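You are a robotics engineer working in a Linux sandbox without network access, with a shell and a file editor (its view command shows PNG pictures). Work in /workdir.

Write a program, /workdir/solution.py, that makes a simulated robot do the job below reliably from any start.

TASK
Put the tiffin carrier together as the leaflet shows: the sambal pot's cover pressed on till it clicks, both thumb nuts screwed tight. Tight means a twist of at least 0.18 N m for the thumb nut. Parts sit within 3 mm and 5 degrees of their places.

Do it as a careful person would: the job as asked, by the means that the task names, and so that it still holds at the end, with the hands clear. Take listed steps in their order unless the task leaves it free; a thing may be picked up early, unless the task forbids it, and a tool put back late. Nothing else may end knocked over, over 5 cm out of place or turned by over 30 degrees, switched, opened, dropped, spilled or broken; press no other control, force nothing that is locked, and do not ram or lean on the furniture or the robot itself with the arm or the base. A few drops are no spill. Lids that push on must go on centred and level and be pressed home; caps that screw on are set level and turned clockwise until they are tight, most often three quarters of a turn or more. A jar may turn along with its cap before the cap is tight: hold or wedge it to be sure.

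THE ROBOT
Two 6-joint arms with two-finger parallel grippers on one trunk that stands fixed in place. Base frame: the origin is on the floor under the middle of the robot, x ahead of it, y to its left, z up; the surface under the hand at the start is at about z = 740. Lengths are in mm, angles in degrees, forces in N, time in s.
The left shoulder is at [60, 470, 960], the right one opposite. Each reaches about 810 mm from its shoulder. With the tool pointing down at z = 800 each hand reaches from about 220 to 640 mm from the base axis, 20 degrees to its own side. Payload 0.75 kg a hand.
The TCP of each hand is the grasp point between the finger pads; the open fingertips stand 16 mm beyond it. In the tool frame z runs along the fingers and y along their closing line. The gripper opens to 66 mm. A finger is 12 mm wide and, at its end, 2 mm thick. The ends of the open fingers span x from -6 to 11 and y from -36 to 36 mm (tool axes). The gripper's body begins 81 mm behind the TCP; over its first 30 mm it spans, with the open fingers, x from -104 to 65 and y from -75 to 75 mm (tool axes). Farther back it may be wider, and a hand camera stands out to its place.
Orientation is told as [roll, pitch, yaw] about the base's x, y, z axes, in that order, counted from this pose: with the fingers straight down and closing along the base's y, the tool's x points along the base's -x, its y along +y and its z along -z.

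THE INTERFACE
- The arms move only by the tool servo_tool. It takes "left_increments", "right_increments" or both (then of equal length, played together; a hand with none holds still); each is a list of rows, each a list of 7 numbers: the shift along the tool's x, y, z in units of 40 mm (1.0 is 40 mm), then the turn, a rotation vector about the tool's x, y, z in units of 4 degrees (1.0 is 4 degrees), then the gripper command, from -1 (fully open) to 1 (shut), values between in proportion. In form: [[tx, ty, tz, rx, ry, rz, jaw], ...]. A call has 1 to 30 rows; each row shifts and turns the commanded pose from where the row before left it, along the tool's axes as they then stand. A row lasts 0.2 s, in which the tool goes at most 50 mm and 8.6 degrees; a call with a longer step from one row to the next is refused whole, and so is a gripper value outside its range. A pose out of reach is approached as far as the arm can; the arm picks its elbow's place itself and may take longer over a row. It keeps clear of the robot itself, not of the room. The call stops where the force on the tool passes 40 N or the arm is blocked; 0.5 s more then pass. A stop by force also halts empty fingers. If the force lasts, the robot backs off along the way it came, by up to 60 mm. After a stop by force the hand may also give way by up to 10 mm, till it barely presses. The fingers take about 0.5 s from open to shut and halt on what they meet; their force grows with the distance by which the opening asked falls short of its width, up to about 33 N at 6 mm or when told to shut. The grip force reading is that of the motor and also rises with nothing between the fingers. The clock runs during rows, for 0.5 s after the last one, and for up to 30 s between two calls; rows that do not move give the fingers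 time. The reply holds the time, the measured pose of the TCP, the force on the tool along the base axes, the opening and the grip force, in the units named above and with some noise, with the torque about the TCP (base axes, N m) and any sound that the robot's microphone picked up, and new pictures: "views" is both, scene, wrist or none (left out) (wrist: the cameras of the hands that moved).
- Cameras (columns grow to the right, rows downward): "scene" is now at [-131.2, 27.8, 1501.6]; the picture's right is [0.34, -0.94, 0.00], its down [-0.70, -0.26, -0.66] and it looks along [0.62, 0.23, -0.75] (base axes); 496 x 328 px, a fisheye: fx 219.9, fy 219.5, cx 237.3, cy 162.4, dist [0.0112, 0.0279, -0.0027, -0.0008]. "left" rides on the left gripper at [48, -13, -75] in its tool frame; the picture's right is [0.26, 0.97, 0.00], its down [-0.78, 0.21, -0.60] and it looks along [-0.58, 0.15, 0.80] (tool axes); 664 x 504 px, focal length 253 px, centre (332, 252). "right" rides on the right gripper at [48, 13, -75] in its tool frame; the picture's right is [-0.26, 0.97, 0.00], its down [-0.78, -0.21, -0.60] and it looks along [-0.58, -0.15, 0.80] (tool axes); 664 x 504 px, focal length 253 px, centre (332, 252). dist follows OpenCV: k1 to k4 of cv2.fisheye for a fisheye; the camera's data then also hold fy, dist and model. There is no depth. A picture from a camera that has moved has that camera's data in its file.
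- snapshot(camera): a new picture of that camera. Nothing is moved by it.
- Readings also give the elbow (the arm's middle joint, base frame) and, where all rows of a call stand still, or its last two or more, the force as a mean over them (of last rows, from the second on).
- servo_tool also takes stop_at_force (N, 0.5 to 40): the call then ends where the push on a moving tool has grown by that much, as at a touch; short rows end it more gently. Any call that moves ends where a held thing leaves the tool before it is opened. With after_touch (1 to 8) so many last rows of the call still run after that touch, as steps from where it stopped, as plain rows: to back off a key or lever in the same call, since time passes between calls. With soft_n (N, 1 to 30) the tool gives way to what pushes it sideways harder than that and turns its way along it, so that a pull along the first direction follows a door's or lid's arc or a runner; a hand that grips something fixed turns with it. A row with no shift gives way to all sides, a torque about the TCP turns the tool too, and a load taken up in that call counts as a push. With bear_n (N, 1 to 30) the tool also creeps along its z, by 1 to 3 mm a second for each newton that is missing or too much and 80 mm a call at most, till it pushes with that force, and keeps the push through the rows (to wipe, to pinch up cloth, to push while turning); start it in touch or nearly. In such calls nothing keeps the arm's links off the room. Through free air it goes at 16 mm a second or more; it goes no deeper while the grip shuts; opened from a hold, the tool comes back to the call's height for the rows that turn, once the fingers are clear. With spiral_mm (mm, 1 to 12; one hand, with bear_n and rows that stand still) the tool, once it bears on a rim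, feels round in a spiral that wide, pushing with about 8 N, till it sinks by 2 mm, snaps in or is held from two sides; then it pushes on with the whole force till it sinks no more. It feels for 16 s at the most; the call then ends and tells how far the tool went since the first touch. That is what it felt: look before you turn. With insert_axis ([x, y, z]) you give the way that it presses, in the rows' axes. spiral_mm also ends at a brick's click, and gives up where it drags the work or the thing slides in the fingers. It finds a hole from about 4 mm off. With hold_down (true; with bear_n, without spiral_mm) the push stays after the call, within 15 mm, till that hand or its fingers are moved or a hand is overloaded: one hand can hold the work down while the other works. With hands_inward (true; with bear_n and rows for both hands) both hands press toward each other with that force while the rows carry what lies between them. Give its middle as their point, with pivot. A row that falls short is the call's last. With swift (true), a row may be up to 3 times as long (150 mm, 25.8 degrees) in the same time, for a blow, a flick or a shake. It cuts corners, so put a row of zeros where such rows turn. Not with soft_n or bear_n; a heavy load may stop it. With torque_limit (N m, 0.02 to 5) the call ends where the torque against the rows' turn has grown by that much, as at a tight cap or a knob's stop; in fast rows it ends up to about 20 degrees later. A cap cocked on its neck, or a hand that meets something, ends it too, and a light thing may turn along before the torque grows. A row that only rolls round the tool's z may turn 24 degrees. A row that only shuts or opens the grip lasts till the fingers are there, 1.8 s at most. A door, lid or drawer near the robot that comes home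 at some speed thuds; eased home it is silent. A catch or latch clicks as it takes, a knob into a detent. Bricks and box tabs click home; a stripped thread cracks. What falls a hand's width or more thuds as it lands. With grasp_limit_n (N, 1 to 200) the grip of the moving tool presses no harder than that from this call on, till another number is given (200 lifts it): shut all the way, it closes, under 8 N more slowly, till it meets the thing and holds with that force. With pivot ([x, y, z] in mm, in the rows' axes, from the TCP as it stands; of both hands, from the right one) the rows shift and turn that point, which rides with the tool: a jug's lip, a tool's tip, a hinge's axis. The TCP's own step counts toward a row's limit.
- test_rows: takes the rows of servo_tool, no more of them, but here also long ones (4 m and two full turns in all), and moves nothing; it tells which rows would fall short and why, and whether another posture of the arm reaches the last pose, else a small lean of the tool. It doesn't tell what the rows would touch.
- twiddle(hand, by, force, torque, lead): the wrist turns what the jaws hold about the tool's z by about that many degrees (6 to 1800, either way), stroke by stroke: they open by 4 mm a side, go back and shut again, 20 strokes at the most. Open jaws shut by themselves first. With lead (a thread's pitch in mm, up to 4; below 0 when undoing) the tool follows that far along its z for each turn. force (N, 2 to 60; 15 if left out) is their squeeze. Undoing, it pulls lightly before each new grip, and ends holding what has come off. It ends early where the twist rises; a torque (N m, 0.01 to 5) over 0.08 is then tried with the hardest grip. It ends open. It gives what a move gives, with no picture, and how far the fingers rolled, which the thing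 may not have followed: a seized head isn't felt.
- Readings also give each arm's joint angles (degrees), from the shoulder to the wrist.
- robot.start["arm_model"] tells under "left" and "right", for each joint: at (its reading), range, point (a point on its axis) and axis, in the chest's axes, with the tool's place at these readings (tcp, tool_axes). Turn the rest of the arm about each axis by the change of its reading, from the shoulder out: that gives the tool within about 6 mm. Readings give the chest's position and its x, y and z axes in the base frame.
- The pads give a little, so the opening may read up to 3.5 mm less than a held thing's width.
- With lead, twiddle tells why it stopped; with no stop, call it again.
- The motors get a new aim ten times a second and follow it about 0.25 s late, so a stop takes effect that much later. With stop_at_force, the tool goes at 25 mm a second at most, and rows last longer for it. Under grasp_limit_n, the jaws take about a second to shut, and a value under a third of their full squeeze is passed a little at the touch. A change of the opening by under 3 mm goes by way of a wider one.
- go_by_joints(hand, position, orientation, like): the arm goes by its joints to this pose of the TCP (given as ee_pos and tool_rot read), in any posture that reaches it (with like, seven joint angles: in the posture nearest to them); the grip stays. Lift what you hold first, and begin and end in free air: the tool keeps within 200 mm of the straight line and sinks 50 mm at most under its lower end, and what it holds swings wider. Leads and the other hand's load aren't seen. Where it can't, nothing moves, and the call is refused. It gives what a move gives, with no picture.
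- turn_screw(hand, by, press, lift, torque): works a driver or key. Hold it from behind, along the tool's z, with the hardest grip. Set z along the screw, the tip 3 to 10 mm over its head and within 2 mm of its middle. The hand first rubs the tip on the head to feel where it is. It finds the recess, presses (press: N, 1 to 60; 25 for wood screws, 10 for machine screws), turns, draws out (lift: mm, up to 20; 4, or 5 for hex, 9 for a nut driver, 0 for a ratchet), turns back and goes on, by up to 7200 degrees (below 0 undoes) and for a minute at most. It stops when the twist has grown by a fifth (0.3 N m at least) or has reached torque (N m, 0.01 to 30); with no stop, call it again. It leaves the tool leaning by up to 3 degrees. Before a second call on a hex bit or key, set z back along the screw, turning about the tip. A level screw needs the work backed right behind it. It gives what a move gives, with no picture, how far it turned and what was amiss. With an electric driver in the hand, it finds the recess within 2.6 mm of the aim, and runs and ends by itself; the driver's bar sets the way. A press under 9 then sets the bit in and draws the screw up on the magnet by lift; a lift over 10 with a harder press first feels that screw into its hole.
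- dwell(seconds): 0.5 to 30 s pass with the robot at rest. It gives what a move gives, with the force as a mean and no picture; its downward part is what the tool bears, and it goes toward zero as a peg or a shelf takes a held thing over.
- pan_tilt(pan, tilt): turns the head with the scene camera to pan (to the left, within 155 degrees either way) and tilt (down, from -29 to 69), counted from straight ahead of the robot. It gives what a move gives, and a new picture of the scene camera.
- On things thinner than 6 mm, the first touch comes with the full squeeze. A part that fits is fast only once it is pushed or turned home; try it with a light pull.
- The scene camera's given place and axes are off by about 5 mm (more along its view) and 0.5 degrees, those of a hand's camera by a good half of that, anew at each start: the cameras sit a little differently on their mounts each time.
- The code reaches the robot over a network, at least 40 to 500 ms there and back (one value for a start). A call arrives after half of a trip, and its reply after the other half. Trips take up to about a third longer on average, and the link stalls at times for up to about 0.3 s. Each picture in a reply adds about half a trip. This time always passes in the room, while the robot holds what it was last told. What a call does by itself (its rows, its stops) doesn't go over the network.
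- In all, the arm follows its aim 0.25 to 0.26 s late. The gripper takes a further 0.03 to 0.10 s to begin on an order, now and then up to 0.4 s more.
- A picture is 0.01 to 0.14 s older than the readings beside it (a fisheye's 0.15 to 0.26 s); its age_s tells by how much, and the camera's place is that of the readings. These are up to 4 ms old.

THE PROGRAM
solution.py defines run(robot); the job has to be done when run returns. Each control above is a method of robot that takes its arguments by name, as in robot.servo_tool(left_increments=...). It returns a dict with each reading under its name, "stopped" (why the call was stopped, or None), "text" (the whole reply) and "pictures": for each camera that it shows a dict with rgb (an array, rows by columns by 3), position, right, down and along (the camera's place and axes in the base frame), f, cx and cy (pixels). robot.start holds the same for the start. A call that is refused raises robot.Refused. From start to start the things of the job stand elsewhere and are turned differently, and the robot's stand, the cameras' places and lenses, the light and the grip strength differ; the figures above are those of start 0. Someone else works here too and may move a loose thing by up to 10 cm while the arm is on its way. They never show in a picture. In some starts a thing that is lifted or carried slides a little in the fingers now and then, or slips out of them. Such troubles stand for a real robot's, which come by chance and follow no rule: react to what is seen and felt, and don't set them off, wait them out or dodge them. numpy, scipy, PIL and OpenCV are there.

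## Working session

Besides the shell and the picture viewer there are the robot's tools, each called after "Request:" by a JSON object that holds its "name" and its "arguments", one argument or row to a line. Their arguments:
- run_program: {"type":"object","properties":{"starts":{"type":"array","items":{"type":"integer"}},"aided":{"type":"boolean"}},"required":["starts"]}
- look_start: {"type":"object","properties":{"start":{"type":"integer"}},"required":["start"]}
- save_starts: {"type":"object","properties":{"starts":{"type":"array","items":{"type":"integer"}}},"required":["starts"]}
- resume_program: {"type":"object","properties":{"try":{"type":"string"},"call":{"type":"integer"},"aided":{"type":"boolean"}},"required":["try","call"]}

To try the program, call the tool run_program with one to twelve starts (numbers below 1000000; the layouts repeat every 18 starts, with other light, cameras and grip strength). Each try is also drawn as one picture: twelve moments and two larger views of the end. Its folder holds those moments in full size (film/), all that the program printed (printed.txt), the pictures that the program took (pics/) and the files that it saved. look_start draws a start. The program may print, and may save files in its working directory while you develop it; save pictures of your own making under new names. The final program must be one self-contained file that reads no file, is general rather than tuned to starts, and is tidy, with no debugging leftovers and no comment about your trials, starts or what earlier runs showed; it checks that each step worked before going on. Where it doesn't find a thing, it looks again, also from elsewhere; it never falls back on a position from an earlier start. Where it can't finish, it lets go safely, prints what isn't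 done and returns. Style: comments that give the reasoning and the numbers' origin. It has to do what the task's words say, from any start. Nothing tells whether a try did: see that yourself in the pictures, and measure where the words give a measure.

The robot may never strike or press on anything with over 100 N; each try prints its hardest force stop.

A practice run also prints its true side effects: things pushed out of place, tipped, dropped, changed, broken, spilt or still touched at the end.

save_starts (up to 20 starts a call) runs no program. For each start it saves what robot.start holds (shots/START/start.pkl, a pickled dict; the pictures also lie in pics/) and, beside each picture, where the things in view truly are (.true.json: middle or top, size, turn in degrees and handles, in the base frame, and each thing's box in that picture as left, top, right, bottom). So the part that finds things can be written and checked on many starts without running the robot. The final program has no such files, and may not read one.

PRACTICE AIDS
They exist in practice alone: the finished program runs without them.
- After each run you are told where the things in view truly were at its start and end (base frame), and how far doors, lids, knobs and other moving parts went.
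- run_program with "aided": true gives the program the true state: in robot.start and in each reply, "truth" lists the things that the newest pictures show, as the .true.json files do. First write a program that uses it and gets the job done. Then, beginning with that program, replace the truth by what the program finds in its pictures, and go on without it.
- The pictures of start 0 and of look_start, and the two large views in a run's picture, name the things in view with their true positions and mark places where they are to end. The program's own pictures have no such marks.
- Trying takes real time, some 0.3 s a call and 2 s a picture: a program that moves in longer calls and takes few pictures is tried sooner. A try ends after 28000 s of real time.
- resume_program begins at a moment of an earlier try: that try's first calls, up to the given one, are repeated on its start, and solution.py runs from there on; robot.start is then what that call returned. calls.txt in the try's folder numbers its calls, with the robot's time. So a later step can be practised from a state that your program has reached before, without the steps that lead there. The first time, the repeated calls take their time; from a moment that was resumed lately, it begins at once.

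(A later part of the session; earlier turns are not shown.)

```bash
cd /workdir; cat src/70_handling.py
```

```text
# ----------------------------------------------------------------------------
# Taking hold of things and setting them down
# ----------------------------------------------------------------------------

PAD = np.array([4.0, 0, 9])   # the middle of the fingertips' pads, in tool axes
HOVER = 70   # mm above a grasp: the thing is in the camera's view, the fingers are clear of it
FOOT = np.array([(1, 0, 0), (-1, 0, 0), (0, 0.5, 0)])   # times a thing's radius: points that tell how it stands


class Grasp:
    """A way to hold a thing: the pads close on `point` (its axes) along the thing's y
    turned by `angle`.  The hand may roll about the thing's x and lean about the closing
    line; its fingertips stay above `lowest`.  `cost` tells how much less safe a hold it is."""

    def __init__(self, point, width, opening, angle=0, lean=0, roll=0, lowest=0, cost=0, pad=PAD):
        self.width, self.opening, self.cost = width, opening, cost + abs(lean) / 12 + abs(roll) / 10
        self.point = np.array(point, float)
        self.letting = max(width + 8, opening - 6)   # the opening on letting go: a finger that rubs would lift the thing
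        T = shift(*point) @ about(2, angle) @ about(0, roll) @ about(1, lean) @ DOWN @ shift(*-np.array(pad))
        tips = apply(T, list(itertools.product((-2, 10), (opening / 2, -opening / 2), [16])))[:, 2].min()
        self.tool = shift(z=max(lowest - tips, 0)) @ T


LEANS = (0, 15, -15, 30, -30, 42, -42)
# A tier is pinched at its wall, half way between the eyes, so that the hand passes between the rods.
TIER_GRASPS = [Grasp(apply(about(2, off), (0, 53.4, 36)), 2.2, 26, off + flip, lean, cost=abs(off) / 20)
               for off in (0, 12, -12, 22, -22, 32, -32) for flip in (0, 180) for lean in LEANS[:5]]
GRASPS = {
    SLOTTED_TIER: TIER_GRASPS, PLAIN_TIER: TIER_GRASPS, SEATED_TIER: TIER_GRASPS,
    FRAME: [Grasp((ROD_X, 0, 110), 6, 36, angle, lean, cost=2 * abs(np.cos(np.radians(angle))))
            for angle in range(0, 360, 30) for lean in (*LEANS, 55, -55)],
    DIVIDER: [Grasp((x, 0, 26), 3, 22, 0, lean, cost=abs(x) / 25) for x in (0, 16, -16, 24, -24, 32, -32) for lean in LEANS],
    POT: [Grasp((0, 0, 24), 44, opening, 0, lean) for lean in LEANS for opening in (64, 53)],
    COVER: [Grasp((0, 0, 5), 50, opening, 0, lean, lowest=2.5) for lean in LEANS for opening in (OPEN, 59)],
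    # A nut is held on the wrist's axis, so that it can be turned.
    NUT: [Grasp((0, 0, 11), 25, opening, 0, lean, lowest=6, pad=(0, 0, 9)) for lean in LEANS for opening in (46, 35)],
    LID: [Grasp((0, 0, 18), 20, 42, angle, lean, lowest=12) for angle in range(0, 180, 20) for lean in LEANS],
    HANDLE: [Grasp((x, 0, 40), 17.6, 40, 0, lean, roll, cost=abs(x) / 7)
             for x in (0, 16, -16) for lean in LEANS for roll in (0, 20, -20, 40, -40)],
    # What has fallen over is taken toward one end, which leaves room for the other hand.
    # The divider is then only 3 mm high, so the fingertips go right down to the floor.
    FALLEN[HANDLE]: [Grasp(apply(FALLEN[HANDLE].rest, (x, 0, 42)), 17.6, 32, flip, lean, roll, lowest=1)
                     for x in (16, -16) for flip in (0, 180) for lean in LEANS for roll in (0, 12, -12)],
    FALLEN[DIVIDER]: [Grasp((x, 0, 0), 36.6, 50, flip, lean, lowest=-2) for x in (38, -38) for flip in (0, 180) for lean in LEANS],
}


def best_hold(arm, kind, T, grasp, lift, clearance, shut=None):
    """Of a thing's twin poses, the one at which this grasp has most room, down at the
    thing and `lift` mm above it; and a mark for that room, below 0 if there is too little.
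    `shut` is the clearance of the fingers once they have closed."""
    best, most = None, -1
    for twin in twins(kind, T):
        tool = twin @ grasp.tool
        ends = [arm.reach(tool, 2), arm.reach(shift(z=lift) @ tool, 2)]
        if ends[0] is None or ends[1] is None:
            continue
        spare = np.min([np.minimum(q - JOINT_RANGE[:, 0], JOINT_RANGE[:, 1] - q) for q in ends])
        gap = min(clearance.of_hand(shift(z=up) @ tool) for up in (0, 25, 60) if up <= lift)
        gap = min(gap, shut.of_hand(tool)) if shut else gap
        mark = min(gap, 9) + min(spare, 20) / 4 + min(np.cos(np.radians(ends[0][5])), 0)
        if gap > 2.5 and mark > most and clearance.of_forearm(ends[0]) > 5:
            best, most = twin, mark
    return best, most


def shut_on(room, arm, width):
    """No tray's rim may be pinched with a thing.  A tray is placed to within 5 mm, so the fingers are taken 2 mm farther in."""
    return Clearance(arm, max(width - 4, 0), room.furniture())


def choose_grasp(room, thing, start, goal, lift, arms, grasps=None):
    """The arm and the grasp that do best both where the thing is and at its goal."""
    best, most, shapes = None, -np.inf, room.shapes(thing)
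    for arm in arms:
        at_start = functools.cache(lambda opening: Clearance(arm, opening, [*shapes, (thing.kind, start)]))
        at_goal = functools.cache(lambda opening: Clearance(arm, opening, shapes))
        shut = shut_on(room, arm, GRASPS[thing.kind][0].width)
        for grasp in grasps or GRASPS[thing.kind]:
            first = best_hold(arm, thing.kind, start, grasp, HOVER, at_start(grasp.opening), shut)[1]
            if first >= 0 and first - grasp.cost > most:
                second = best_hold(arm, thing.kind, goal, grasp, lift, at_goal(grasp.letting))[1]
                mark = (min(first, second) + (first + second) / 2) / 2 - grasp.cost - room.failures * room.rng.random()
                if second >= 0 and mark > most:
                    best, most = (arm, grasp), mark
    return best


def hold_at(room, arm, thing, T, grasp, lift):
    """The twin of T at which the grasp fits best."""
    if thing.holder:
        clearances = [Clearance(arm, grasp.letting, room.shapes(thing))]
    else:
        clearances = [Clearance(arm, grasp.opening, room.shapes()), shut_on(room, arm, grasp.width)]
    twin, _ = best_hold(arm, thing.kind, T, grasp, lift, *clearances)
    if twin is None:
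        raise Trouble(f"the {arm.side} hand has no room at the {thing.name}")
    return twin


def to_clear_rods(room, thing):
    """How far a thing has to rise till it is free of the carrier's rods; 0 if it is not near them."""
    if room.frame in (None, thing):
        return 0
    points = apply(inverse(room.frame.pose) @ thing.pose, thing.kind.points)
    near = np.hypot(np.abs(points[:, 0]) - ROD_X, points[:, 1]) < 14
    return np.max(ROD_TOP + 15 - points[near, 2], initial=0)


def seize(arm, thing, grasp):
    """Shuts the fingers on a thing, and so takes it over if the other hand has it."""
    arm.set_opening(0)
    log('   width', arm.width, arm.reply[arm.side + '_finger_force'])
    # The pads give by up to 3.5 mm; a wider reading means that something else is caught too.
    if not max(grasp.width - 4.5, grasp.width / 3) < arm.width < grasp.width + 1.5:
        raise Trouble(f"the fingers closed to {arm.width:.0f} mm on the {thing.name}")
    if thing.holder:
        thing.holder.let_go()
    arm.held, arm.grasp, arm.grip, thing.holder = thing, grasp, inverse(arm.tcp) @ thing.pose, arm


def pick(room, arm, thing, grasp):
    """Looks at the thing from above, takes it, lifts it off and sees that it has come along."""
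    arm.set_opening(OPEN)
    room.renew(thing, *room.footing(thing.kind, hold_at(room, arm, thing, thing.pose, grasp, HOVER), 2, 1.5))
    room.travel(arm, arm.reach(shift(z=HOVER) @ thing.pose @ grasp.tool))
    room.measure(thing, [], FOOT * thing.kind.radius, 3, [arm.other])
    tool = thing.pose @ grasp.tool
    room.make_way(arm, HOVER, 0)
    arm.set_opening(grasp.opening)
    # The fingertips stop just over the thing to take aim, and to see that it is still there.
    above = shift(z=min(thing.kind.height - grasp.point[2], 25) + 16) @ tool
    arm.steer(above, PAD)
    arm.settle(above, PAD, within=1.2, height=4)
    if not room.look(arm, [thing]):
        room.measure(thing, [], FOOT * thing.kind.radius, 3, [arm.other])
        room.make_way(arm, HOVER, HOVER)
    tool = thing.pose @ grasp.tool
    arm.steer(tool, PAD, touching=True)
    arm.settle(tool, PAD, within=1.2, height=1.5, touching=True)
    miss = arm.miss(tool, PAD)
    log('pick', thing.name, arm.side, 'miss', miss * [1, 1, 1, 57, 57, 57], np.round(arm.q))
    if np.linalg.norm(miss[:3]) > 4.5:
        raise Trouble(f"the {arm.side} hand did not get down round the {thing.name}")
    seize(arm, thing, grasp)
    arm.grip = shift(y=-apply(arm.grip, grasp.point)[1]) @ arm.grip   # closing centres the thing between the fingers
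    if thing in room.fitted:
        room.fitted.remove(thing)
    arm.steer(shift(z=20) @ arm.tcp, pace=8, touching=True)
    arm.steer(shift(z=max(HOVER - 20, to_clear_rods(room, thing))) @ arm.tcp, touching=True)
    study(room, arm, [], FOOT * thing.kind.radius, 6, views=1)


def study(room, arm, bases, points, within, slid=2.5, views=2):
    """Measures how these points of the held thing lie to the last of `bases`.  Since it was
    last seen it may have `slid` along the pads by so many mm, and turned by as many degrees;
    a round thing has no weight to one side that would turn it much."""
    carry = adjoint(inverse(arm.grip) @ shift(*PAD))
    slide = spread((slid, slid / 2, slid), slid / 3 if arm.held.kind.period == ROUND else slid)
    room.renew(arm.held, arm.held.pose, carry * slide ** 2 @ carry.T + np.diag(CALIBRATED ** 2))
    room.measure(arm.held, bases, points, within, [arm.other], views)


def enter(arm, goal, point, depth):
    """Takes the held thing from just above `goal`, where it first meets its partner, to so
    many mm below.  `point` (the thing's axes) is what has to be in the right place.

    The stroke is made by the shoulder alone, which moves the hand almost straight
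    down and scatters least; the start is set off by the stroke's slant."""
    point, tool = apply(arm.grip, point), goal @ inverse(arm.grip)
    end = joints_for(arm.shoulder, tool)
    arm.settle(arm.tcp_at(end - arm.drop_of(6, point)), point, within=0.6, height=3)
    miss = arm.miss(tool, point)
    log('   settled', arm.miss(arm.tcp_at(end - arm.drop_of(6, point)), point) * [1, 1, 1, 57, 57, 57])
    arm.follow([arm.q + arm.drop_of(depth - miss[2], point)], pace=2, touching=True)
    log('   entered', arm.miss(tool, point) * [1, 1, 1, 57, 57, 57])


def lower(arm, goal):
    """Lets the held thing down toward its goal and 3 mm beyond, or more if the joints stick.  The arm
    yields about a mm for each newton, so it is sent no more than 15 mm ahead of where it has got to.
    Returns how high above its goal the thing has come to rest."""
    point, tool = arm.grip[:3, 3], goal @ inverse(arm.grip)
    height, stalls = -arm.miss(tool, point)[2], 0
    while height > 0.7 and stalls < (3 if height > 2.5 else 2):
        arm.steer(shift(z=max(height - 15, -3 - 2.5 * stalls)) @ tool, point, pace=6, touching=True)
        before, height = height, -arm.miss(tool, point)[2]
        stalls = stalls + 1 if before - height < 1.5 else 0
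        log('   lower', arm.miss(tool, point) * [1, 1, 1, 57, 57, 57], arm.reply[arm.side + '_wrist_force'], arm.width)
    return height


def release(arm, opening, lift):
    """Lets go without a jerk and draws the hand straight up."""
    arm.follow([arm.q], touching=True)
    arm.let_go()
    arm.set_opening(opening)
    arm.steer(shift(z=lift) @ arm.tcp, touching=True)


def carry(room, arm, T):
    """Brings the held thing to this pose."""
    q = arm.reach(T @ inverse(arm.grip))
    if q is None:
        raise Trouble(f"the {arm.side} arm cannot bring the {arm.held.name} to its place")
    room.travel(arm, q)


def set_down(room, arm, place):
    """Stands the held thing on the table or a tray."""
    thing = arm.held
    place = hold_at(room, arm, thing, place, arm.grasp, HOVER)
    carry(room, arm, shift(z=30) @ place)
    study(room, arm, [], FOOT * thing.kind.radius, 3, views=1)
    room.make_way(arm, 30, HOVER)
    height = lower(arm, place)
    if height > 6:
        raise Trouble(f"the {thing.name} came to rest {height:.0f} mm above its place")
    release(arm, arm.grasp.letting, HOVER)
    room.renew(thing, place, standing(3, 3))
    room.measure(thing, [], FOOT * thing.kind.radius, 2.5, room.arms)


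TIP = np.array([4.0, 0, 16])   # the end of the fingers, in tool axes
STAND_OFF = shift(z=-45)       # from here a hand goes in along its fingers


def reach_in(room, arm, tools, opening, clearance):
    """Brings the hand before one of these poses, where it has much room, and returns that pose."""
    choices = []
    for T in tools:
        ends = [arm.reach(T @ STAND_OFF, 4), arm.reach(T, 4)]
        if ends[0] is not None and ends[1] is not None:
            near, far = clearance.of_hand(T), min(*map(clearance.between_arms, ends), clearance.of_hand(T @ STAND_OFF))
            if near > 3 and far > 3:
                choices.append((2 * min(near, 8) + min(far, 25) - tilt(T) / 30 - np.abs(ends[0] - arm.q).sum() / 100, T, ends[0]))
    arm.set_opening(opening)
    for mark, T, q in sorted(choices, key=lambda choice: -choice[0])[:15]:
        way = route(arm, q, room.clearance(arm))
        if way:
            log('reach_in', arm.side, 'mark %.1f tilt %.0f' % (mark, tilt(T)), T[:3, 3], np.round(q), len(choices))
            arm.go(way)
            return T
    raise Trouble(f"the {arm.side} hand has no room to reach in")


def touch_top(room, thing, leans, *under):
    """Sets two fingertips on a flat thing's top.  Returns the arm and the pose of its hand."""
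    arm = min(room.arms, key=lambda arm: np.linalg.norm(thing.pose[:3, 3] - arm.shoulder))
    room.park(arm.other)
    top, opening = level(thing.pose) @ shift(z=thing.kind.height), 0.8 * thing.kind.radius
    tools = [top @ about(2, angle) @ about(1, lean) @ DOWN @ shift(*-TIP) for angle in range(0, 360, 15) for lean in leans]
    T = reach_in(room, arm, tools, opening, Clearance(arm, opening, room.shapes(thing, *under), arm.other))
    arm.settle(shift(z=7) @ T, TIP, within=1.2, height=3)
    arm.follow([arm.q + arm.drop_of(2 - arm.miss(T, TIP)[2], TIP)], pace=3, touching=True)
    return arm, T


def drag_free(room, thing):
    """A low thing in a tray's corner leaves the fingers no room.  It is then drawn
    out by its top, with the hand sent 5 mm too low, which gives about as many newtons."""
    if thing.kind not in (COVER, NUT) or thing.pose[2, 3] > TRAY_FLOOR + 6:
        return
    if choose_grasp(room, thing, thing.pose, thing.pose, HOVER, room.arms):
        return
    room.renew(thing, *room.footing(thing.kind, thing.pose, 2, 1.5))
    room.measure(thing, [], FOOT * thing.kind.radius, 1.5, room.arms)
    others = cKDTree(np.vstack([apply(T, kind.points) for kind, T in room.shapes(thing)])[:, :2])
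    slide = max((shift(*25 * about(2, angle)[:3, 0]) for angle in range(0, 360, 15)),
                key=lambda slide: others.query((slide @ thing.pose)[:2, 3])[0])
    arm, T = touch_top(room, thing, LEANS)
    log('drag', thing.name, slide[:3, 3], arm.miss(T, TIP), arm.reply[arm.side + '_wrist_force'])
    arm.follow(list(arm.line(shift(z=-5) @ T, slide @ shift(z=-5) @ T, step=4)), pace=3, touching=True)
    log('   dragged', arm.miss(T, TIP), arm.reply[arm.side + '_wrist_force'])
    arm.steer(shift(z=HOVER) @ arm.tcp, touching=True)
    room.renew(thing, *room.footing(thing.kind, slide @ thing.pose, 8, 1.5))
    room.measure(thing, [], FOOT * thing.kind.radius, 2.5, room.arms)


def free_places(room, thing):
    """Level places for a thing, clear of the others and of the carrier's site, the best first."""
    others = cKDTree(np.vstack([apply(T, kind.points) for kind, T in room.shapes(thing)])[:, :2])
    site, places = cKDTree(apply(room.site, FRAME.points)[:, :2]), []
    plan = thing.kind.points[np.unique(np.round(thing.kind.points[:, :2] / 7), axis=0, return_index=True)[1]]
    for x, y in itertools.product(range(280, 620, 15), range(-495, 496, 15)):
        if others.query((x, y))[0] > 15:
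            far = min(np.linalg.norm((x, y) - arm.shoulder[:2]) for arm in room.arms)
            for angle in range(0, thing.kind.period, 45):
                T = shift(x, y, room.floor_at((x, y))) @ about(2, angle)
                points = apply(T, plan)[:, :2]
                gap, off = (min(tree.query(points, distance_upper_bound=most)[0].min(), most) for tree, most in ((others, 50), (site, 100)))
                if gap > 10 and off > (65 if thing.kind is NUT else 40) and points[:, 0].min() > room.front + 15:
                    places.append((np.linalg.norm(T[:3, 3] - thing.pose[:3, 3]) / 8 + max(far - 480, 0) / 2 - gap - off / 2, T))
    # Places close to one that has been tried would fail for the same reason.
    tried = []
    for _, T in sorted(places, key=lambda place: place[0]):
        if all(np.abs(apply(T, FOOT * 60) - apply(before, FOOT * 60)).max() > 35 for before in tried):
            tried.append(T)
            yield T


def set_aside(room, thing, suits=lambda T: True):
    """Moves a thing to a free place near by that `suits` what comes next."""
    drag_free(room, thing)
    for T in itertools.islice(filter(suits, free_places(room, thing)), 60):
        way = choose_grasp(room, thing, thing.pose, T, HOVER, room.arms)
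        if way:
            log('aside', thing.name, T[:3, 3], way[0].side)
            pick(room, way[0], thing, way[1])
            set_down(room, way[0], T)
            return
    raise Trouble(f"there is no place to move the {thing.name} to")


def second_grasps(room, giver, goal, lift):
    """The ways in which the other hand can take a fallen thing from this one and bring it upright to
    its goal, the best first.  Each is a grasp, and the upright pose that it is meant for in the fallen axes."""
    thing, taker, found = giver.held, giver.other, []
    in_way = np.vstack([hand_body(giver.sign, opening).points for opening in (giver.width, giver.grasp.opening)])
    at_goal = functools.cache(lambda opening: Clearance(taker, opening, room.shapes(thing)))
    for grasp in GRASPS[thing.kind.upright]:
        mark = best_hold(taker, thing.kind.upright, goal, grasp, lift, at_goal(grasp.letting))[1]
        hand = hand_body(taker.sign, grasp.opening)
        for upright in twins(thing.kind.upright, thing.kind.rest):
            tool = giver.grip @ upright @ grasp.tool
            near, far = (hand.distance(apply(inverse(T), in_way)).min() for T in (tool, tool @ STAND_OFF))
            if mark >= 0 and near > 8 and far > ELBOW_ROOM + 5:
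                found.append((mark - grasp.cost + min(near, 18) / 2, grasp, upright))
    return [way[1:] for way in sorted(found, key=lambda way: -way[0])]


def meeting(room, giver, tool):
    """Joint angles for the giver, drawn by lot, at which the other hand gets to the pose `tool` of the
    giver's axes.  The hands meet above all other things, each leaning in from its own side."""
    clearance, best, spare = room.clearance(giver), None, 5
    for x, y, z, yaw, lean, roll in room.rng.uniform((360, -120, 950, -60, 20, -180), (560, 120, 1040, 60, 70, 180), (3000, 6)):
        T = shift(x, y, z) @ about(2, yaw) @ about(0, -lean * giver.sign) @ about(2, roll) @ DOWN
        if all(arm.reach(end @ back, spare) is not None
               for arm, end in ((giver, T), (giver.other, T @ tool)) for back in (shift(), STAND_OFF)):
            if clearance(giver.reach(T)) > 25:
                best, spare = giver.reach(T), spare + 2
    return best


def hand_over(room, giver, goal, lift):
    """A thing that was picked up on its side is passed to the other hand, which takes it by its top."""
    thing, taker, points = giver.held, giver.other, FOOT * giver.held.kind.radius
    study(room, giver, [], points, 2)
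    room.park(taker)
    for grasp, upright in second_grasps(room, giver, goal, lift)[:12]:
        tool = upright @ grasp.tool
        q = meeting(room, giver, giver.grip @ tool)
        if q is not None:
            break
    else:
        raise Trouble(f"the hands find no way to pass the {thing.name}")
    room.travel(giver, q)
    study(room, giver, [], points, 2, views=1)
    reach_in(room, taker, [thing.pose @ tool], grasp.opening, Clearance(taker, grasp.opening, room.shapes(thing)))
    taker.settle(thing.pose @ tool @ shift(z=-30), PAD, within=1.5)
    room.renew(thing, thing.pose, spread(2, 1))
    if not room.look(taker, [thing]):
        raise Trouble(f"the {thing.name} is not to be seen in the {giver.side} hand")
    taker.settle(thing.pose @ tool, PAD, within=1.2, height=1.5, touching=True)
    log('hand over', taker.miss(thing.pose @ tool, PAD), grasp.point, np.round(giver.q), np.round(taker.q))
    seize(taker, thing, grasp)
    thing.kind, taker.grip = thing.kind.upright, taker.grip @ upright
    giver.set_opening(giver.grasp.opening)
    giver.steer(giver.tcp @ STAND_OFF, touching=True)
    study(room, taker, [], points, 3, views=1)


def fetch(room, thing, goal, lift, arms, grasps=None):
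    """Picks a thing up with a grasp that also serves at its goal.  Where there is none,
    it is first put down elsewhere.  Returns the arm, and the twin of the goal that suits it."""
    has_fallen = thing.kind is not thing.kind.upright

    def way_from(T):
        return choose_grasp(room, thing, T, T if has_fallen else goal, lift, arms, grasps)
    drag_free(room, thing)
    if not way_from(thing.pose):
        set_aside(room, thing, way_from)
    way = way_from(thing.pose)
    if not way:
        raise Trouble(f"no hand can take the {thing.name} to its place")
    arm, grasp = way
    log('fetch', thing.name, arm.side, grasp.point, grasp.cost)
    pick(room, arm, thing, grasp)
    if has_fallen:
        hand_over(room, arm, goal, lift)
    return thing.holder, hold_at(room, thing.holder, thing, goal, thing.holder.grasp, lift)
```

```bash
cd /workdir; cat src/80_job.py
```

```text
# ----------------------------------------------------------------------------
# The leaflet's steps
# ----------------------------------------------------------------------------

NUT_SEAT, PITCH = 158.5, 1.0   # the height of a nut that bears on the handle; the rods are M6
CENTRE = [(0, 0, 0)]


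def upright_spare(arm, T):
    """Degrees of the elbow's range that are left with the hand upright over a nut at T."""
    q = arm.reach(shift(z=30) @ shift(*T[:3, 3]) @ GRASPS[NUT][0].tool)
    return -99 if q is None else q[2] - JOINT_RANGE[2, 0]


def tightening_spare(room, T):
    """The least that an arm has to spare over the rod on its own side of a frame at T."""
    rods = sorted((T @ shift(x, 0, ROD_TOP) for x in (ROD_X, -ROD_X)), key=lambda rod: -rod[1, 3])
    return min(map(upright_spare, room.arms, rods))


def rod_spare(room, place, T, x):
    """What an arm that gets at a nut in this place has to spare over the rod at x of a frame at T."""
    far = [np.linalg.norm(place[:2, 3] - arm.shoulder[:2]) for arm in room.arms]
    return max(upright_spare(arm, T @ shift(x, 0, ROD_TOP)) for arm, mm in zip(room.arms, far) if mm <= max(min(far), 580))


def pairing(room, T, nuts, rods):
    """Which nut goes best on which rod (its x) of a frame at T.  Returns the least spare, and the pairs."""
    orders = [list(zip(order, rods)) for order in itertools.permutations(nuts)]
    return max(((min(rod_spare(room, nut.pose, T, x) for nut, x in pairs), pairs) for pairs in orders), key=lambda found: found[0])


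def choose_site(room, frame):
    """Where to build.  The nuts are turned with the hand upright, and so an arm reaches only
    about 570 mm; that holds for both arms only at the front, between the trays.  With the
    rods one behind the other, each hand's camera has both in view while the other hand works."""
    fixed = cKDTree(np.vstack([apply(T, kind.points) for kind, T in room.furniture()]))
    loose = [(thing, cKDTree(apply(thing.pose, thing.kind.points)[:, :2])) for thing in room.known(frame) if thing.kind in GRASPS]
    best, least = None, np.inf
    for x, y, angle in itertools.product(range(330, 390, 10), range(-90, 100, 10), (15, -15, 25, -25, 35, -35, 45, -45)):
        T = shift(x, y, TABLE) @ about(2, angle)
        points = apply(T, FRAME.points[::3])
        spare, pairs = pairing(room, T, [thing for thing in room.known() if thing.kind is NUT], (ROD_X, -ROD_X))
        spare, gap = min(spare, tightening_spare(room, T)), fixed.query(points)[0].min()
        if spare > 6 and gap > 12 and room.floor_at((x, y)) == TABLE and x > room.front + 50:
            # A nut is taken last, with the hand upright beside the whole carrier, so it needs more room.
            in_way = [thing for thing, tree in loose if tree.query(points[:, :2])[0].min() < (60 if thing.kind is NUT else 35)]
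            cost = 3 * len(in_way) + abs(y) / 10 + abs(angle) / 15 - min(spare, 20) / 3 - min(gap, 40) / 8
            if cost < least:
                best, least = (T, in_way, dict(pairs)), cost
    if best is None:
        raise Trouble("there is no room to build the carrier within reach")
    return best


def place_frame(room, frame):
    room.site, in_way, rods = choose_site(room, frame)
    log('site', room.site[:3, 3], heading(room.site), [t.name for t in in_way])
    for thing in in_way:
        # The carrier will stand between the arms, so a nut has to go to the side of the arm that is to fit it.
        set_aside(room, thing, lambda T: thing not in rods or rod_spare(room, T, room.site, rods[thing]) > 6)
    set_down(room, *fetch(room, frame, room.site, HOVER, room.arms))
    room.frame = frame


def is_shifted(room):
    return np.linalg.norm((room.frame.pose - room.site)[:2, 3]) > 30 or tightening_spare(room, room.frame.pose) < 2


def draw_back(room):
    """Slides a carrier that has been shifted back to its site, where the hands reach the nuts.  It is
    held between two eyes on the rod that has farther to go, if a hand has room there."""
    frame = room.frame
    room.stir(2, 2)
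    room.measure((room.top() or [frame])[0], [], FOOT * ROD_X, 1.2, room.arms)
    site = nearest_twin(FRAME, room.site, frame.pose)
    ends = sorted(twins(FRAME, shift()), key=lambda end: -np.linalg.norm((site - frame.pose) @ end @ (ROD_X, 0, 0, 1)))
    arms = sorted(room.arms, key=lambda arm: np.linalg.norm(frame.pose[:3, 3] - arm.shoulder))
    for end, arm in itertools.product(ends, arms):
        room.park(arm.other)
        there = Clearance(arm, 24, room.shapes(frame, *room.fitted))
        tools = [end @ Grasp((ROD_X, 0, z), 6, 24, angle, lean).tool
                 for z in (72, 118) for angle in range(0, 360, 15) for lean in (*LEANS, 55, -55)]
        tools = [frame.pose @ tool for tool in tools if there.of_hand(site @ tool) > 5
                 and all(arm.reach(site @ tool @ back, 4) is not None for back in (shift(), STAND_OFF))]
        with contextlib.suppress(Trouble):
            T = reach_in(room, arm, tools, 24, Clearance(arm, 24, room.shapes(), arm.other))
            break
    else:
        raise Trouble("no hand has room to draw the carrier back")
    arm.settle(T @ shift(z=-25), PAD, within=1.5, height=3)
    arm.settle(T, PAD, within=1.5, touching=True)
    arm.set_opening(0)
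    log('draw back', arm.side, arm.width, arm.miss(T, PAD), truth(room, frame))
    if not 3 < arm.width < 8:
        raise Trouble(f"the fingers closed to {arm.width:.0f} mm on the carrier's rod")
    T = site @ inverse(frame.pose) @ arm.tcp
    arm.follow(list(arm.line(arm.tcp, T, step=5)), pace=4, touching=True)
    arm.settle(T, PAD, within=3, height=3, touching=True)
    log('   drawn', arm.miss(T, PAD), arm.reply[arm.side + '_wrist_force'])
    frame.stay.pose = site
    room.stir(8, 8)
    arm.set_opening(24)
    arm.steer(arm.tcp @ STAND_OFF, touching=True)


def landmarks(room, base):
    """The carrier's uppermost big part, and then `base`, which it helps to find."""
    return list(dict.fromkeys([*room.top(), base]))


class Joint:
    """How a thing goes into the carrier.  `seat` is its place in the axes of `base`.  On the way
    down, its `points` first meet the base `meets` mm above the seat, where they have `play` mm
    of room all round.  From `shown` mm above the seat both sides of the joint can be seen."""

    def __init__(self, thing, base, seat, points, meets, shown, play):
        self.thing, self.base, self.seat, self.points = thing, base, seat, np.array(points, float)
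        self.meets, self.shown, self.play = meets, shown, play

    def goal(self, up=0):
        return shift(z=up) @ level(self.base.pose @ self.seat)

    def turn_like(self, T):
        """Turns the seat to the heading of T, one of its twins."""
        self.seat = self.seat @ about(2, heading(inverse(self.goal()) @ T))

    def offsets(self, up=0):
        """Where each point, or the one so many mm above it, is from its place at the seat."""
        points = self.points + (0, 0, up)
        return apply(inverse(self.goal()) @ self.thing.pose, points) - points


def on_rods(thing, frame, seat, eye_height):
    meets = ROD_TOP - eye_height - seat
    return Joint(thing, frame, shift(z=seat), [(ROD_X, 0, eye_height), (-ROD_X, 0, eye_height)], meets, meets + 20, 1.0)


def mate(room, arm, joint):
    """Starts the held thing into its joint.  The arm scatters by about as much as there is play,
    so a try may end on the edge: then the thing is lifted, measured anew and tried again."""
    bases, depth = landmarks(room, joint.base), min(joint.meets, 7)
    carry(room, arm, joint.goal(joint.shown + 15))
    for attempt in range(12):
        arm.steer(joint.goal(joint.shown) @ inverse(arm.grip), touching=attempt > 0)
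        room.stir()
        study(room, arm, bases, joint.points, 0.25 + joint.play / 8, 1 if attempt else 2.5)
        room.make_way(arm, joint.shown - joint.meets + depth, 0)
        enter(arm, joint.goal(joint.meets), joint.points.mean(0), depth)
        log('   ARM', joint.offsets().ravel() - [0, 0, joint.meets] * len(joint.points))
        if joint.offsets()[:, 2].max() < joint.meets - 2:
            # The arm has sunk, but the thing may have stayed behind and slid in the fingers.
            room.stir()
            study(room, arm, bases[:1], joint.points, 0.8, 1, 1)
            off = joint.offsets()
            log('   SEEN', off.ravel() - [0, 0, joint.meets] * len(joint.points))
            if off[:, 2].max() < joint.meets - 2.5 and np.hypot(*off[:, :2].T).max() < 3.5:
                return
        room.make_way(arm, 0, joint.shown - joint.meets + depth)
        arm.steer(shift(z=12) @ arm.tcp, touching=True)
    raise Trouble(f"the {joint.thing.name} does not go into its place")


def is_seated(room, joint):
    """Measures the thing where it should now be.  If it is there, it counts as part of the carrier.

    A part that has missed its seat lies 4 mm too high or more, on one side at least.  A
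    measurement errs by up to 2 mm, and in tilt by 1.5 degrees and a mm at the thing's rim."""
    thing, is_plate = joint.thing, joint.thing.kind is DIVIDER
    if thing in room.fitted:
        room.fitted.remove(thing)
    # Of the divider only the top edge shows well, and its ends are hidden in their slots.
    up, doubt = (DIVIDER.height, spread((0.6, 1.5, 1.5), 1)) if is_plate else (0, spread(2, 1.5))
    bases = landmarks(room, joint.base)[:2 if joint.base is room.frame else 1]
    for views in (2, 4):
        room.stir(1.5, 1)
        thing.stay = Stay(inverse(room.frame.pose) @ joint.goal(), doubt, room.frame.stay)
        room.measure(thing, bases, joint.points + (0, 0, up), 1.0, room.arms, views)
        log('SEAT', thing.name, to_twist(inverse(joint.goal()) @ thing.pose) * [1, 1, 1, 57, 57, 57], truth(room, thing))
        off, is_level = joint.offsets(up), tilt(thing.pose) < 1.5 + np.degrees(1 / thing.kind.radius)
        if np.hypot(*off[:, :2].T).max() < 4.5 and off[:, 2].max() < 2.5 and (is_plate or is_level):
            thing.seat = inverse(room.frame.pose) @ (joint.goal() if is_plate else thing.pose)
            room.fitted.append(thing)
            return True
    return False


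def fit(room, joint):
    """Puts a thing into its place in the carrier, unless an earlier try has left it there."""
    thing = joint.thing
    thing.hints = [joint.goal()]
    if not thing.stay or np.linalg.norm((thing.pose - joint.goal())[:3, 3]) < 6:
        if is_seated(room, joint):
            return
    arm, goal = fetch(room, thing, joint.goal(), joint.shown + 20, room.arms)
    joint.turn_like(goal)
    mate(room, arm, joint)
    room.make_way(arm, joint.meets, joint.shown - joint.meets + 35)
    height = lower(arm, joint.goal())
    log('   in hand at', joint.offsets().ravel())
    if height > 5:
        raise Trouble(f"the {thing.name} sticks {height:.0f} mm above its place")
    release(arm, arm.grasp.letting, joint.shown + 25)
    if not is_seated(room, joint):
        raise Trouble(f"the {thing.name} does not sit in its place")


def press_cover(room, cover, pot):
    """Presses on the cover's middle with two fingertips, harder and harder, till it snaps."""
    arm, T = touch_top(room, cover, LEANS[:3], pot)
    for newtons in (8, 14, 20, 26, 32):
        arm.push(newtons, TIP)
        log('press', newtons, arm.miss(T, TIP), arm.reply[arm.side + '_wrist_force'], arm.heard)
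        if newtons >= 14 and has_snapped(room):
            break
    arm.push(0, TIP)
    arm.steer(T @ STAND_OFF, touching=True)


def has_snapped(room):
    return any(re.search("snap|click", sound) for arm in room.arms for sound in arm.heard)


def close_pot(room, cover, pot):
    """Loose, the cover rests 23.5 mm above the pot's foot; it snaps down by 1.2 mm."""
    joint = Joint(cover, pot, shift(z=23.5), CENTRE, 6.5, 25, 0.3)
    if cover not in room.fitted:
        fit(room, joint)
    press_cover(room, cover, pot)
    joint.seat = shift(z=-1.2) @ joint.seat
    if not is_seated(room, joint) or not has_snapped(room):
        raise Trouble(f"the {cover.name} has not clicked home")


SWING = 40               # degrees to each side of the line across the handle, which the fingers then clear
GENTLE, LOOSE = 23, 35   # openings that turn a free nut of 25 mm, and that pass round it
ON_AXIS = np.array([0, 0, 16.0])
# N m: a nut has met the handle; the task's figure; and what is aimed at, since a reading scatters by 0.02.
SNUG, TIGHT, AIM = 0.08, 0.18, 0.26


def round_nut(arm, frame, nut, tips, pinch=ON_AXIS):
    """The pose of a hand upright over a nut at this place, closing across the handle, with
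    the point `pinch` of the tool on the nut's axis, so many mm above the table."""
    tools = [shift(*nut[:2], TABLE + tips) @ about(2, heading(frame.pose) + angle) @ DOWN @ shift(*-pinch) for angle in (0, 180)]
    return min(tools, key=lambda T: abs(joints_for(arm.shoulder, T)[5]))


def centre_on(room, arm, nut, tips, pinch, roll=0):
    """Brings the open fingers, which are round the nut, to its middle.  The hand's own camera has it in full view."""
    room.stir(2, 1)
    if nut not in room.fitted:
        nut.stay = Stay(nut.seat, PLAY, room.frame.stay)
    if not room.look(arm, [nut]):
        raise Trouble(f"the {nut.name} is not between the fingers")
    tool = round_nut(arm, room.frame, nut.pose[:3, 3], tips, pinch) @ shift(*pinch) @ about(2, roll) @ shift(*-pinch)
    arm.settle(tool, pinch, within=0.9, height=1.8, touching=True)
    log('   centred', arm.miss(tool, pinch) * [1, 1, 1, 57, 57, 57], truth(room, nut))


def steady(room, arm, nut):
    """Holds the carrier by this nut, so that it cannot turn along with the other one.  The hand
    leans away from its fellow, and pinches too lightly to undo a tight nut.  Returns its pose."""
    outward = level(room.frame.pose) @ about(2, 90 - 90 * np.sign(nut.seat[0, 3])) @ shift(ROD_X, 0, NUT_SEAT + 10)
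    tools = [outward @ about(2, side) @ about(1, lean) @ about(2, flip) @ DOWN @ shift(*-PAD)
             for side, lean, flip in itertools.product(range(-45, 46, 15), range(20, 61, 5), (0, 180))]
    T = reach_in(room, arm, tools, 40, Clearance(arm, 40, room.shapes(), arm.other, np.linspace(-SWING, SWING, 5)))
    arm.settle(T @ shift(z=-25), PAD, within=1.5, height=3)
    arm.steer(T, PAD, touching=True)
    arm.settle(T, PAD, within=1.2, height=2, touching=True)
    arm.set_opening(GENTLE + 0.5)
    log('   steady', arm.width, arm.reply[arm.side + '_finger_force'], arm.miss(T, PAD) * [1, 1, 1, 57, 57, 57])
    return T


def go_round(room, arm, nut):
    """Brings the open fingers down on both sides of a nut that is on its rod."""
    tool = round_nut(arm, room.frame, nut.pose[:3, 3], nut.seat[2, 3] + 4)
    arm.set_opening(40)
    room.travel(arm, arm.reach(tool @ STAND_OFF))
    arm.settle(tool @ shift(z=-20), ON_AXIS, within=1.2, height=3)
    arm.steer(tool, ON_AXIS, touching=True)


def start_nut(room, nut, x):
    """Sets a nut on the rod at this x and runs it down to within a turn of the handle."""
    frame = room.frame
    joint = Joint(nut, frame, shift(x, 0, ROD_TOP - 4.4), CENTRE, 4.4, 24, 0.4)
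    nut.hints = [joint.goal(), joint.goal(-5)]
    arms = [arm for arm in room.arms if upright_spare(arm, joint.goal()) > 2]
    if np.linalg.norm((nut.pose - joint.goal(-2))[:3, 3]) < 7:
        arm = max(room.arms, key=lambda arm: upright_spare(arm, joint.goal()))
        nut.seat = shift(x, 0, np.clip(nut.pose[2, 3] - TABLE, NUT_SEAT, joint.seat[2, 3]))
        go_round(room, arm, nut)
    else:
        arm, _ = fetch(room, nut, joint.goal(), 30, arms, GRASPS[NUT][:2])
        joint.turn_like(round_nut(arm, frame, joint.goal()[:3, 3], ROD_TOP) @ DOWN)
        mate(room, arm, joint)
        lower(arm, joint.goal())
        log('   NUT at', joint.offsets().ravel(), np.round(arm.q), truth(room, nut))
        release(arm, LOOSE, 0)
        nut.seat = joint.seat
    room.park(arm.other)
    centre_on(room, arm, nut, nut.seat[2, 3] + 1, ON_AXIS)
    middle = arm.reading[5]
    for stroke in range(int((nut.seat[2, 3] - NUT_SEAT - 0.7) / PITCH * 180 / SWING)):
        arm.wind((LOOSE, middle - SWING), (GENTLE, middle + SWING))
        log('   stroke', stroke, 'twist %.3f' % arm.twist, arm.width, arm.reply[arm.side + '_finger_force'])
        if arm.twist > 0.22:   # twice the wrist's friction: the nut has come down on the handle
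            break
    arm.wind((LOOSE, middle))
    arm.steer(arm.tcp @ STAND_OFF, touching=True)
    joint.seat = shift(x, 0, NUT_SEAT + 1)
    if not is_seated(room, joint):
        raise Trouble(f"the {nut.name} has not run down its rod")


def wrist_friction(arm):
    """The twist that the wrist reads when it turns clockwise with nothing in the fingers."""
    start, twists = arm.command[5], []
    for step in range(1, 7):
        arm.wind((LOOSE, start + 4 * step))
        twists.append(arm.twist)
    return np.mean(twists[1:])


def turn_nut(room, arm, nut, friction, span, step, enough):
    """One stroke with the hardest grip, in steps, till the nut resists with `enough` N m.
    Returns the greatest twist that it took, as a mean of two readings in small steps."""
    # A long stroke has to turn about the nut's axis; a short one holds best in the pads' middle.
    pinch, tips = (ON_AXIS, 4) if span > SWING else (ON_AXIS + (3, 0, 0), 3)
    centre_on(room, arm, nut, NUT_SEAT + tips, pinch, -span / 2)
    start, twists, most = arm.command[5], [0], 0
    arm.wind((0, start))
    for angle in range(step, span + 1, step):
        arm.wind((0, start + angle))
        twists.append(arm.twist - friction)
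        most = max(most, twists[-1] if span > SWING else np.mean(twists[-2:]))
        if most > enough:
            break
    log('   turn', arm.side, ' '.join('%.2f' % t for t in twists[1:]), 'w', arm.width, arm.reply[arm.side + '_finger_force'], truth(room, nut).split('|')[0])
    # The wrist is unwound before the fingers open, or it would fling the carrier round.
    arm.wind((0, arm.reading[5] - DEAD_BAND[5]), (LOOSE, arm.reading[5]), (LOOSE, start))
    return most


def tighten(room, nut, other, aim):
    """Turns a nut till it takes `aim` N m, while the other hand holds the carrier by the other nut."""
    arm = max(room.arms, key=lambda arm: arm.sign * (nut.pose[1, 3] - other.pose[1, 3]))
    go_round(room, arm, nut)
    hold = steady(room, arm.other, other)
    centre_on(room, arm, nut, NUT_SEAT + 4, ON_AXIS, -SWING)
    friction, twists = wrist_friction(arm), [0]
    log('tighten', arm.side, aim, 'friction %.3f' % friction)
    while not nut.is_snug and len(twists) < 20:
        twists.append(turn_nut(room, arm, nut, friction, 2 * SWING, 20, SNUG))
        nut.is_snug = twists[-1] > SNUG
    # Weak fingers slip on the nut just short of the aim; more strokes would then add nothing.
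    while nut.is_snug and max(twists) < aim and sum(twist > TIGHT for twist in twists) < 5 and len(twists) < 32:
        twists.append(turn_nut(room, arm, nut, friction, 30, 3, aim))
    nut.seat[2, 3] = NUT_SEAT
    arm.other.set_opening(40)
    arm.other.steer(hold @ STAND_OFF, touching=True)
    room.park(arm.other)
    arm.steer(arm.tcp @ STAND_OFF, touching=True)
    room.stir(4, 3)
    room.measure(room.top()[0], [], FOOT * 60, 1.5, room.arms)
    log('TIGHTENED', np.round(twists, 2))
    if max(twists) < min(aim, TIGHT + 0.03):
        raise Trouble(f"a {nut.name} has taken only {max(twists):.2f} N m")
```

```bash
cd /workdir; cat src/90_run.py; cat dev/aid.py dev/main.py
```

```text
# ----------------------------------------------------------------------------
# The whole job
# ----------------------------------------------------------------------------


def back_off(room, arm):
    """Draws the hand out from among the things: straight up, or back along empty fingers if that is clearer."""
    if not arm.held:
        arm.set_opening(max(arm.opening, arm.width + 8))
    for step in range(8):
        clearance = room.clearance(arm)
        if step > 1 and clearance(arm.q) > 12 and not (arm.held and to_clear_rods(room, arm.held)):
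            return
        ways = [shift(z=25) @ arm.tcp] + [arm.tcp @ shift(z=-25)] * (not arm.held)
        ways = [T for T in ways if arm.reach(T) is not None and T[2, 3] < 1080]
        if not ways:
            return
        arm.steer(max(ways, key=lambda T: clearance(arm.reach(T))), touching=True)


def put_away(room, arm):
    """Stands what is still in the hand at a free place, by feel if it cannot be seen."""
    thing, clearance = arm.held, Clearance(arm, arm.grasp.letting, room.shapes(arm.held))
    for place in free_places(room, thing):
        place, _ = best_hold(arm, thing.kind, place, arm.grasp, HOVER, clearance)
        if place is not None:
            carry(room, arm, shift(z=45) @ place)
            with contextlib.suppress(Trouble):
                study(room, arm, [], FOOT * thing.kind.radius, 3, slid=6, views=1)
            room.park(arm.other)
            lower(arm, place)
            release(arm, arm.grasp.letting, HOVER)
            return
    raise Trouble(f"there is no place to put the {thing.name} down")


def withdraw(room):
    """From whatever state: both hands empty and parked.  A hand that leans is under the other one, so it goes first."""
    for arm in room.arms:
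        arm.anchor()
    for arm in sorted(room.arms, key=lambda arm: (arm.held is not None, -tilt(arm.tcp))):
        if not room.is_parked(arm) or arm.held:
            back_off(room, arm)
            if arm.held:
                put_away(room, arm)
            with contextlib.suppress(Trouble):   # the other hand may be in its way for now
                room.park(arm)
    for arm in room.arms:
        room.park(arm)


def take_stock(room):
    """Empties the hands, finds all things anew and brings the carrier back to its site.
    It may swivel about the rod that it is drawn by, so that can take a few goes."""
    for goes_left in range(3, -1, -1):
        withdraw(room)
        survey(room)
        if not (goes_left and room.frame and is_shifted(room)):
            return
        draw_back(room)


def attempt(room, task, needs, action):
    """Does a step.  Whatever goes wrong, the hands withdraw, look at all things anew and begin the step again."""
    for room.failures in range(6):
        try:
            if room.failures:
                take_stock(room)
            missing = [thing.name for thing in needs if not thing.stay]
            if missing:
                raise Trouble(f"the {missing[0]} is not found")
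            action()
            log('DONE', task, room.arms[0].reply['t'])
            return True
        except Exception as trouble:
            log('TROUBLE', task, room.arms[0].reply['t'], traceback.format_exc(-4))
            print(f"Trouble with {task}: {trouble}")
    return False


def run(robot):
    frame, lid, handle = Thing("tiffin frame", FRAME), Thing("tiffin lid", LID), Thing("tiffin handle", HANDLE)
    green, yellow, pink = (Thing(f"{colour} tiffin tier", kind) for colour, kind in zip(("green", "yellow", "pink"), TINTS))
    divider, pot, cover = Thing("tier divider", DIVIDER), Thing("sambal pot", POT), Thing("sambal pot cover", COVER)
    nuts = [Thing("thumb nut", NUT), Thing("thumb nut", NUT)]
    # Big things are looked for first, since they hide the small ones and mimic their edges.
    room = Room(robot, [green, yellow, pink, lid, frame, handle, divider, pot, cover, *nuts])

    def fitting(joint):
        return f"fitting the {joint.thing.name}", [], lambda: fit(room, joint)

    def start_next_nut():
        loose = [nut for nut in nuts if nut not in room.fitted]
        rods = [x for x in (ROD_X, -ROD_X) if all(nut in loose or nut.seat[0, 3] * x < 0 for nut in nuts)]
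        pairs = [(nut, x) for nut in loose for x in rods if np.linalg.norm(apply(inverse(frame.pose), nut.pose[:3, 3]) - (x, 0, 162)) < 8]
        start_nut(room, *(pairs or pairing(room, frame.pose, loose, rods)[1])[0])

    def tightening(which, aim):
        return "tightening the nuts", nuts, lambda: tighten(room, *room.fitted[-2:][::which], aim)

    # The leaflet's order.  The divider stands across the tier's eyes, in slots that begin 31 mm
    # above its seat; the pot stands in a ring 6.6 mm deep.  One nut is brought down first so
    # that the handle lies flat, and so that it holds while the other is tightened.
    steps = [("finding the things", [], lambda: take_stock(room)),
             ("setting up the frame", [frame, *nuts], lambda: place_frame(room, frame)),
             fitting(on_rods(green, frame, 4, 43.5)),
             fitting(Joint(divider, green, shift(z=4.3) @ about(2, 90), [(50, 0, 0), (-50, 0, 0)], 31, 55, 0.6)),
             fitting(on_rods(yellow, frame, 50, 43.5)),
             fitting(on_rods(pink, frame, 96, 43.5)),
             fitting(Joint(pot, pink, shift(z=5.5), CENTRE, 6.6, 40, 0.6)),
             ("closing the sambal pot", [], lambda: close_pot(room, cover, pot)),
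             fitting(on_rods(lid, frame, 141.5, 7)),
             fitting(on_rods(handle, frame, 153.5, 0)),
             ("starting the first nut", nuts, start_next_nut),
             ("starting the second nut", nuts, start_next_nut),
             tightening(-1, SNUG), tightening(1, AIM), tightening(-1, AIM)]
    while steps and attempt(room, *steps[0]):
        steps.pop(0)
    attempt(room, "clearing the hands", [], lambda: withdraw(room))
    print("Not done: " + ", ".join(dict.fromkeys(step[0] for step in steps)) if steps else "The tiffin carrier is put together.")
# ---- development only: truth-based start ----
import pickle,time,os
np.set_printoptions(precision=2, suppress=True, linewidth=170)
LOG=open('log.txt','w'); TEXT=open('text.txt','w')
def log(*a): print(*a,file=LOG,flush=True)
KINDS={'tiffin frame':FRAME,'green tiffin tier':SLOTTED_TIER,'yellow tiffin tier':PLAIN_TIER,'pink tiffin tier':SEATED_TIER,'tier divider':DIVIDER,'sambal pot':POT,'sambal pot cover':COVER,'tiffin lid':LID,'tiffin handle':HANDLE,'thumb nut':NUT,'black tier tray':TRAY,'black lid tray':TRAY,'tiffin leaflet':LEAFLET}
def truepose(t):
    n=t['name']; y=t['yaw']+(90 if n in('tier divider','black tier tray','black lid tray','tiffin leaflet') else 0)
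    T=shift(*t['centre'][:2],t['centre'][2]-t['size'][2]/2 if t['tilt'] else t['foot_top_z'][0])@about(2,y)
    return T@shift(-96.5) if n=='tiffin leaflet' else T
class Spy:
    def __init__(s,robot): s.robot=robot; s.start=robot.start; s.truth={}; s.note(robot.start); s.n=0
    def note(s,r):
        for t in r.get('truth') or []:
            if t['name']=='thumb nut':
                for k in [k for k,o in s.truth.items() if k[0]=='thumb nut' and np.linalg.norm(np.subtract(o['centre'],t['centre']))<22]: del s.truth[k]
            s.truth[(t['name'],tuple(t['centre']) if t['name']=='thumb nut' else 0)]=t
        s.last=r
    def __getattr__(s,name):
        f=getattr(s.robot,name)
        if name=='Refused': return f
        def g(**k):
            r=f(**k); s.note(r); s.n+=1; print(s.n,name,r['text'].replace('\n',' | '),file=TEXT,flush=True)
            odd=[l for l in r['text'].split('\n') if l and not l.startswith(('left_','right_','chest','head','t:','left joints','right joints'))]
            if odd and name!='snapshot': log('TEXT',s.n,odd)
            return r

        return g
SURVEY_DEV=[(330,300,1010,0,0,0),(430,300,1010,0,5,0),(420,430,1000,-90,-5,0),(440,280,1000,-90,12,0),(400,150,1010,-50,12,0),(330,110,1010,0,0,-15),(480,130,1020,0,15,-15)]
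def truth_start(robot):
    room=Room(Spy(robot))
    for a in room.arms: a.anchor()
    for a in room.arms: room.park(a)
    for a in room.arms:
        for x,y,z,yaw,tl,roll in SURVEY_DEV:
            q=a.reach(shift(x,y*a.sign,z)@about(2,yaw*a.sign)@about(1,-tl)@about(0,roll*a.sign)@DOWN)
            a.follow([q]); room.photograph(a)
        room.park(a)
    for t in room.robot.truth.values():
        th=Thing(t['name'],KINDS[t['name']]); th.stay=Stay(truepose(t),spread(.5,(1.5,1.5,.5) if t['tilt'] else (.3,.3,.5))); room.things.append(th)
    P=room.pictures; room.pictures=[]
    for p in P:
        room.pictures.append(p)
        for th in room.things:
            if th.kind in (SLOTTED_TIER,PLAIN_TIER,SEATED_TIER,LID) and np.linalg.norm(th.pose[:3,3]-p.camera[:3,3])<480 and p.edges_of(th.kind,th.pose,[])[1]>.6: room.sight(p,th)
        p.shelve()
    for k in range(4): room.adjust()
    S=[s for p in room.pictures for s in p.sightings]
    log(len(S),'match %.2f misfit %.1f'%(np.median([s.match for s in S]),np.median([s.misfit for s in S])),*[np.r_[a.offset,to_twist(inverse(a.told_mount)@a.mount)[:3]] for a in room.arms])
    return room
def named(room,key): return [t for t in room.things if t.name.endswith(key)]
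import sys,types
def _mod():
    m=types.ModuleType(__name__); m.__dict__.update(globals()); sys.modules[__name__]=m
def _kinds(): return {k:v for k,v in globals().items() if isinstance(v,Kind)}
def resume(run,name,robot):
    room=load(f'/workdir/runs/{run}/{name}.pkl',robot); n=[l for l in open(f'/workdir/runs/{run}/log.txt') if l.startswith('SAVED '+name)][-1]; room.robot.n=int(n.split()[3]); return room
def save(room,name):
    _mod(); K={id(v):k for k,v in _kinds().items()}; big={id(p.rgb) for p in room.pictures}
    class P(pickle.Pickler):
        def persistent_id(s,o):
            if isinstance(o,Spy): return 'robot'
            if isinstance(o,Adjustment) or id(o) in big or (isinstance(o,dict) and 'rgb' in o and 'position' in o): return 'none'
            return K.get(id(o))
    P(open(name+'.pkl','wb')).dump((room,room.robot.truth)); log('SAVED',name,'call',room.robot.n)
def load(path,robot):
    K=_kinds(); spy=Spy(robot)
    class U(pickle.Unpickler):
        def persistent_load(s,k): return spy if k=='robot' else K.get(k)
        def find_class(s,m,n): return globals()[n] if m==__name__ or m=='<run_path>' else super().find_class(m,n)
    room,tr=U(open(path,'rb')).load(); spy.truth=tr; return room
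KEPT=[]
def keep(room,picture,doubts,found):
    im=(255*(picture.rgb/255.)**.7).astype(np.uint8); im=cv2.resize(im,None,fx=1.5,fy=1.5,interpolation=cv2.INTER_CUBIC)
    for th in doubts:
        if not th.stay: continue
        e,_=picture.edges_of(th.kind,th.stay.pose,room.known(th))
        for x in (picture.project(apply(inverse(picture.camera)@th.stay.pose,e[:,:3]))+.5)*1.5-.5: cv2.circle(im,tuple(int(v) for v in np.round(x*16)),12,(0,255,255) if th in found else (255,0,255),-1,cv2.LINE_AA,4)
    cv2.imwrite('look%03d.jpg'%room.pictures.index(picture),im[::-1,::-1,::-1],[1,88])
REC=open('sights.pkl','wb')
def record(room,p,thing,doubt):
    pickle.dump(dict(n=room.pictures.index(p),side=p.arm.side,reading=p.reading,slip=p.slip,widths=[a.width for a in room.arms],screen=p.screens[0][1],cal=[(a.offset,a.mount) for a in room.arms],name=thing.name,held=bool(thing.holder),T=thing.stay.pose,doubt=doubt,others=[(o.name,o.pose) for o in room.known(thing)]),REC); REC.flush()
def truth(room,thing):
    T=[t for t in room.robot.truth.values() if t['name']==thing.name]; c=apply(thing.pose,(0,0,thing.kind.height/2)); t=min(T,key=lambda t:np.linalg.norm(c-t['centre']))
    return 'true %s yaw %s tilt %s | est %s yaw %.1f tilt %.1f'%(t['centre'],t['yaw'],t['tilt'],c.round(1),heading(thing.pose),tilt(thing.pose))
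_play=Arm.play; STIFF=open('stiff.txt','w')
def _p(self,*a,**k):
    _play(self,*a,**k); r=self.reply; T=self.tcp_at(self.reading); F=np.array(r[self.side+'_wrist_force']); M=np.array(r[self.side+'_ft_torque'])+np.cross(T[:3,3]/1000,F)
    J=np.degrees(jacobian(self.shoulder,self.reading)); print(self.sign,*np.round(np.r_[self.reading,self.command-self.reading,J[:3].T@F/1000+J[3:].T@M],3),file=STIFF,flush=True)
Arm.play=_p
import traceback
_run=run; _Room=Room; _attempt=attempt
def print(*a,**k):
    import builtins
    if k or not os.path.exists('log.txt'): builtins.print(*a,**k)
    else: log('PRINT',*a); builtins.print(*[str(x)[:110] for x in a])
def truth(room,thing):
    T=[t for t in room.robot.truth.values() if t['name']==thing.name or t['name'].endswith(' '+thing.name)]; c=apply(thing.pose,(0,0,thing.kind.height/2))
    if not T: return '| est %s yaw %.1f tilt %.1f'%(c.round(1),heading(thing.pose),tilt(thing.pose))
    t=min(T,key=lambda t:np.linalg.norm(c-t['centre']))
    return 'true %s yaw %s tilt %s | est %s yaw %.1f tilt %.1f'%(t['centre'],t['yaw'],t['tilt'],c.round(1),heading(thing.pose),tilt(thing.pose))
def attempt(room,task,needs,action):
    r=_attempt(room,task,needs,action); log('CALL',room.robot.n,'cpu %.0f'%time.process_time(),__import__('resource').getrusage(0).ru_maxrss//1024,'MB'); return r
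def run(robot): _run(Spy(robot))
```

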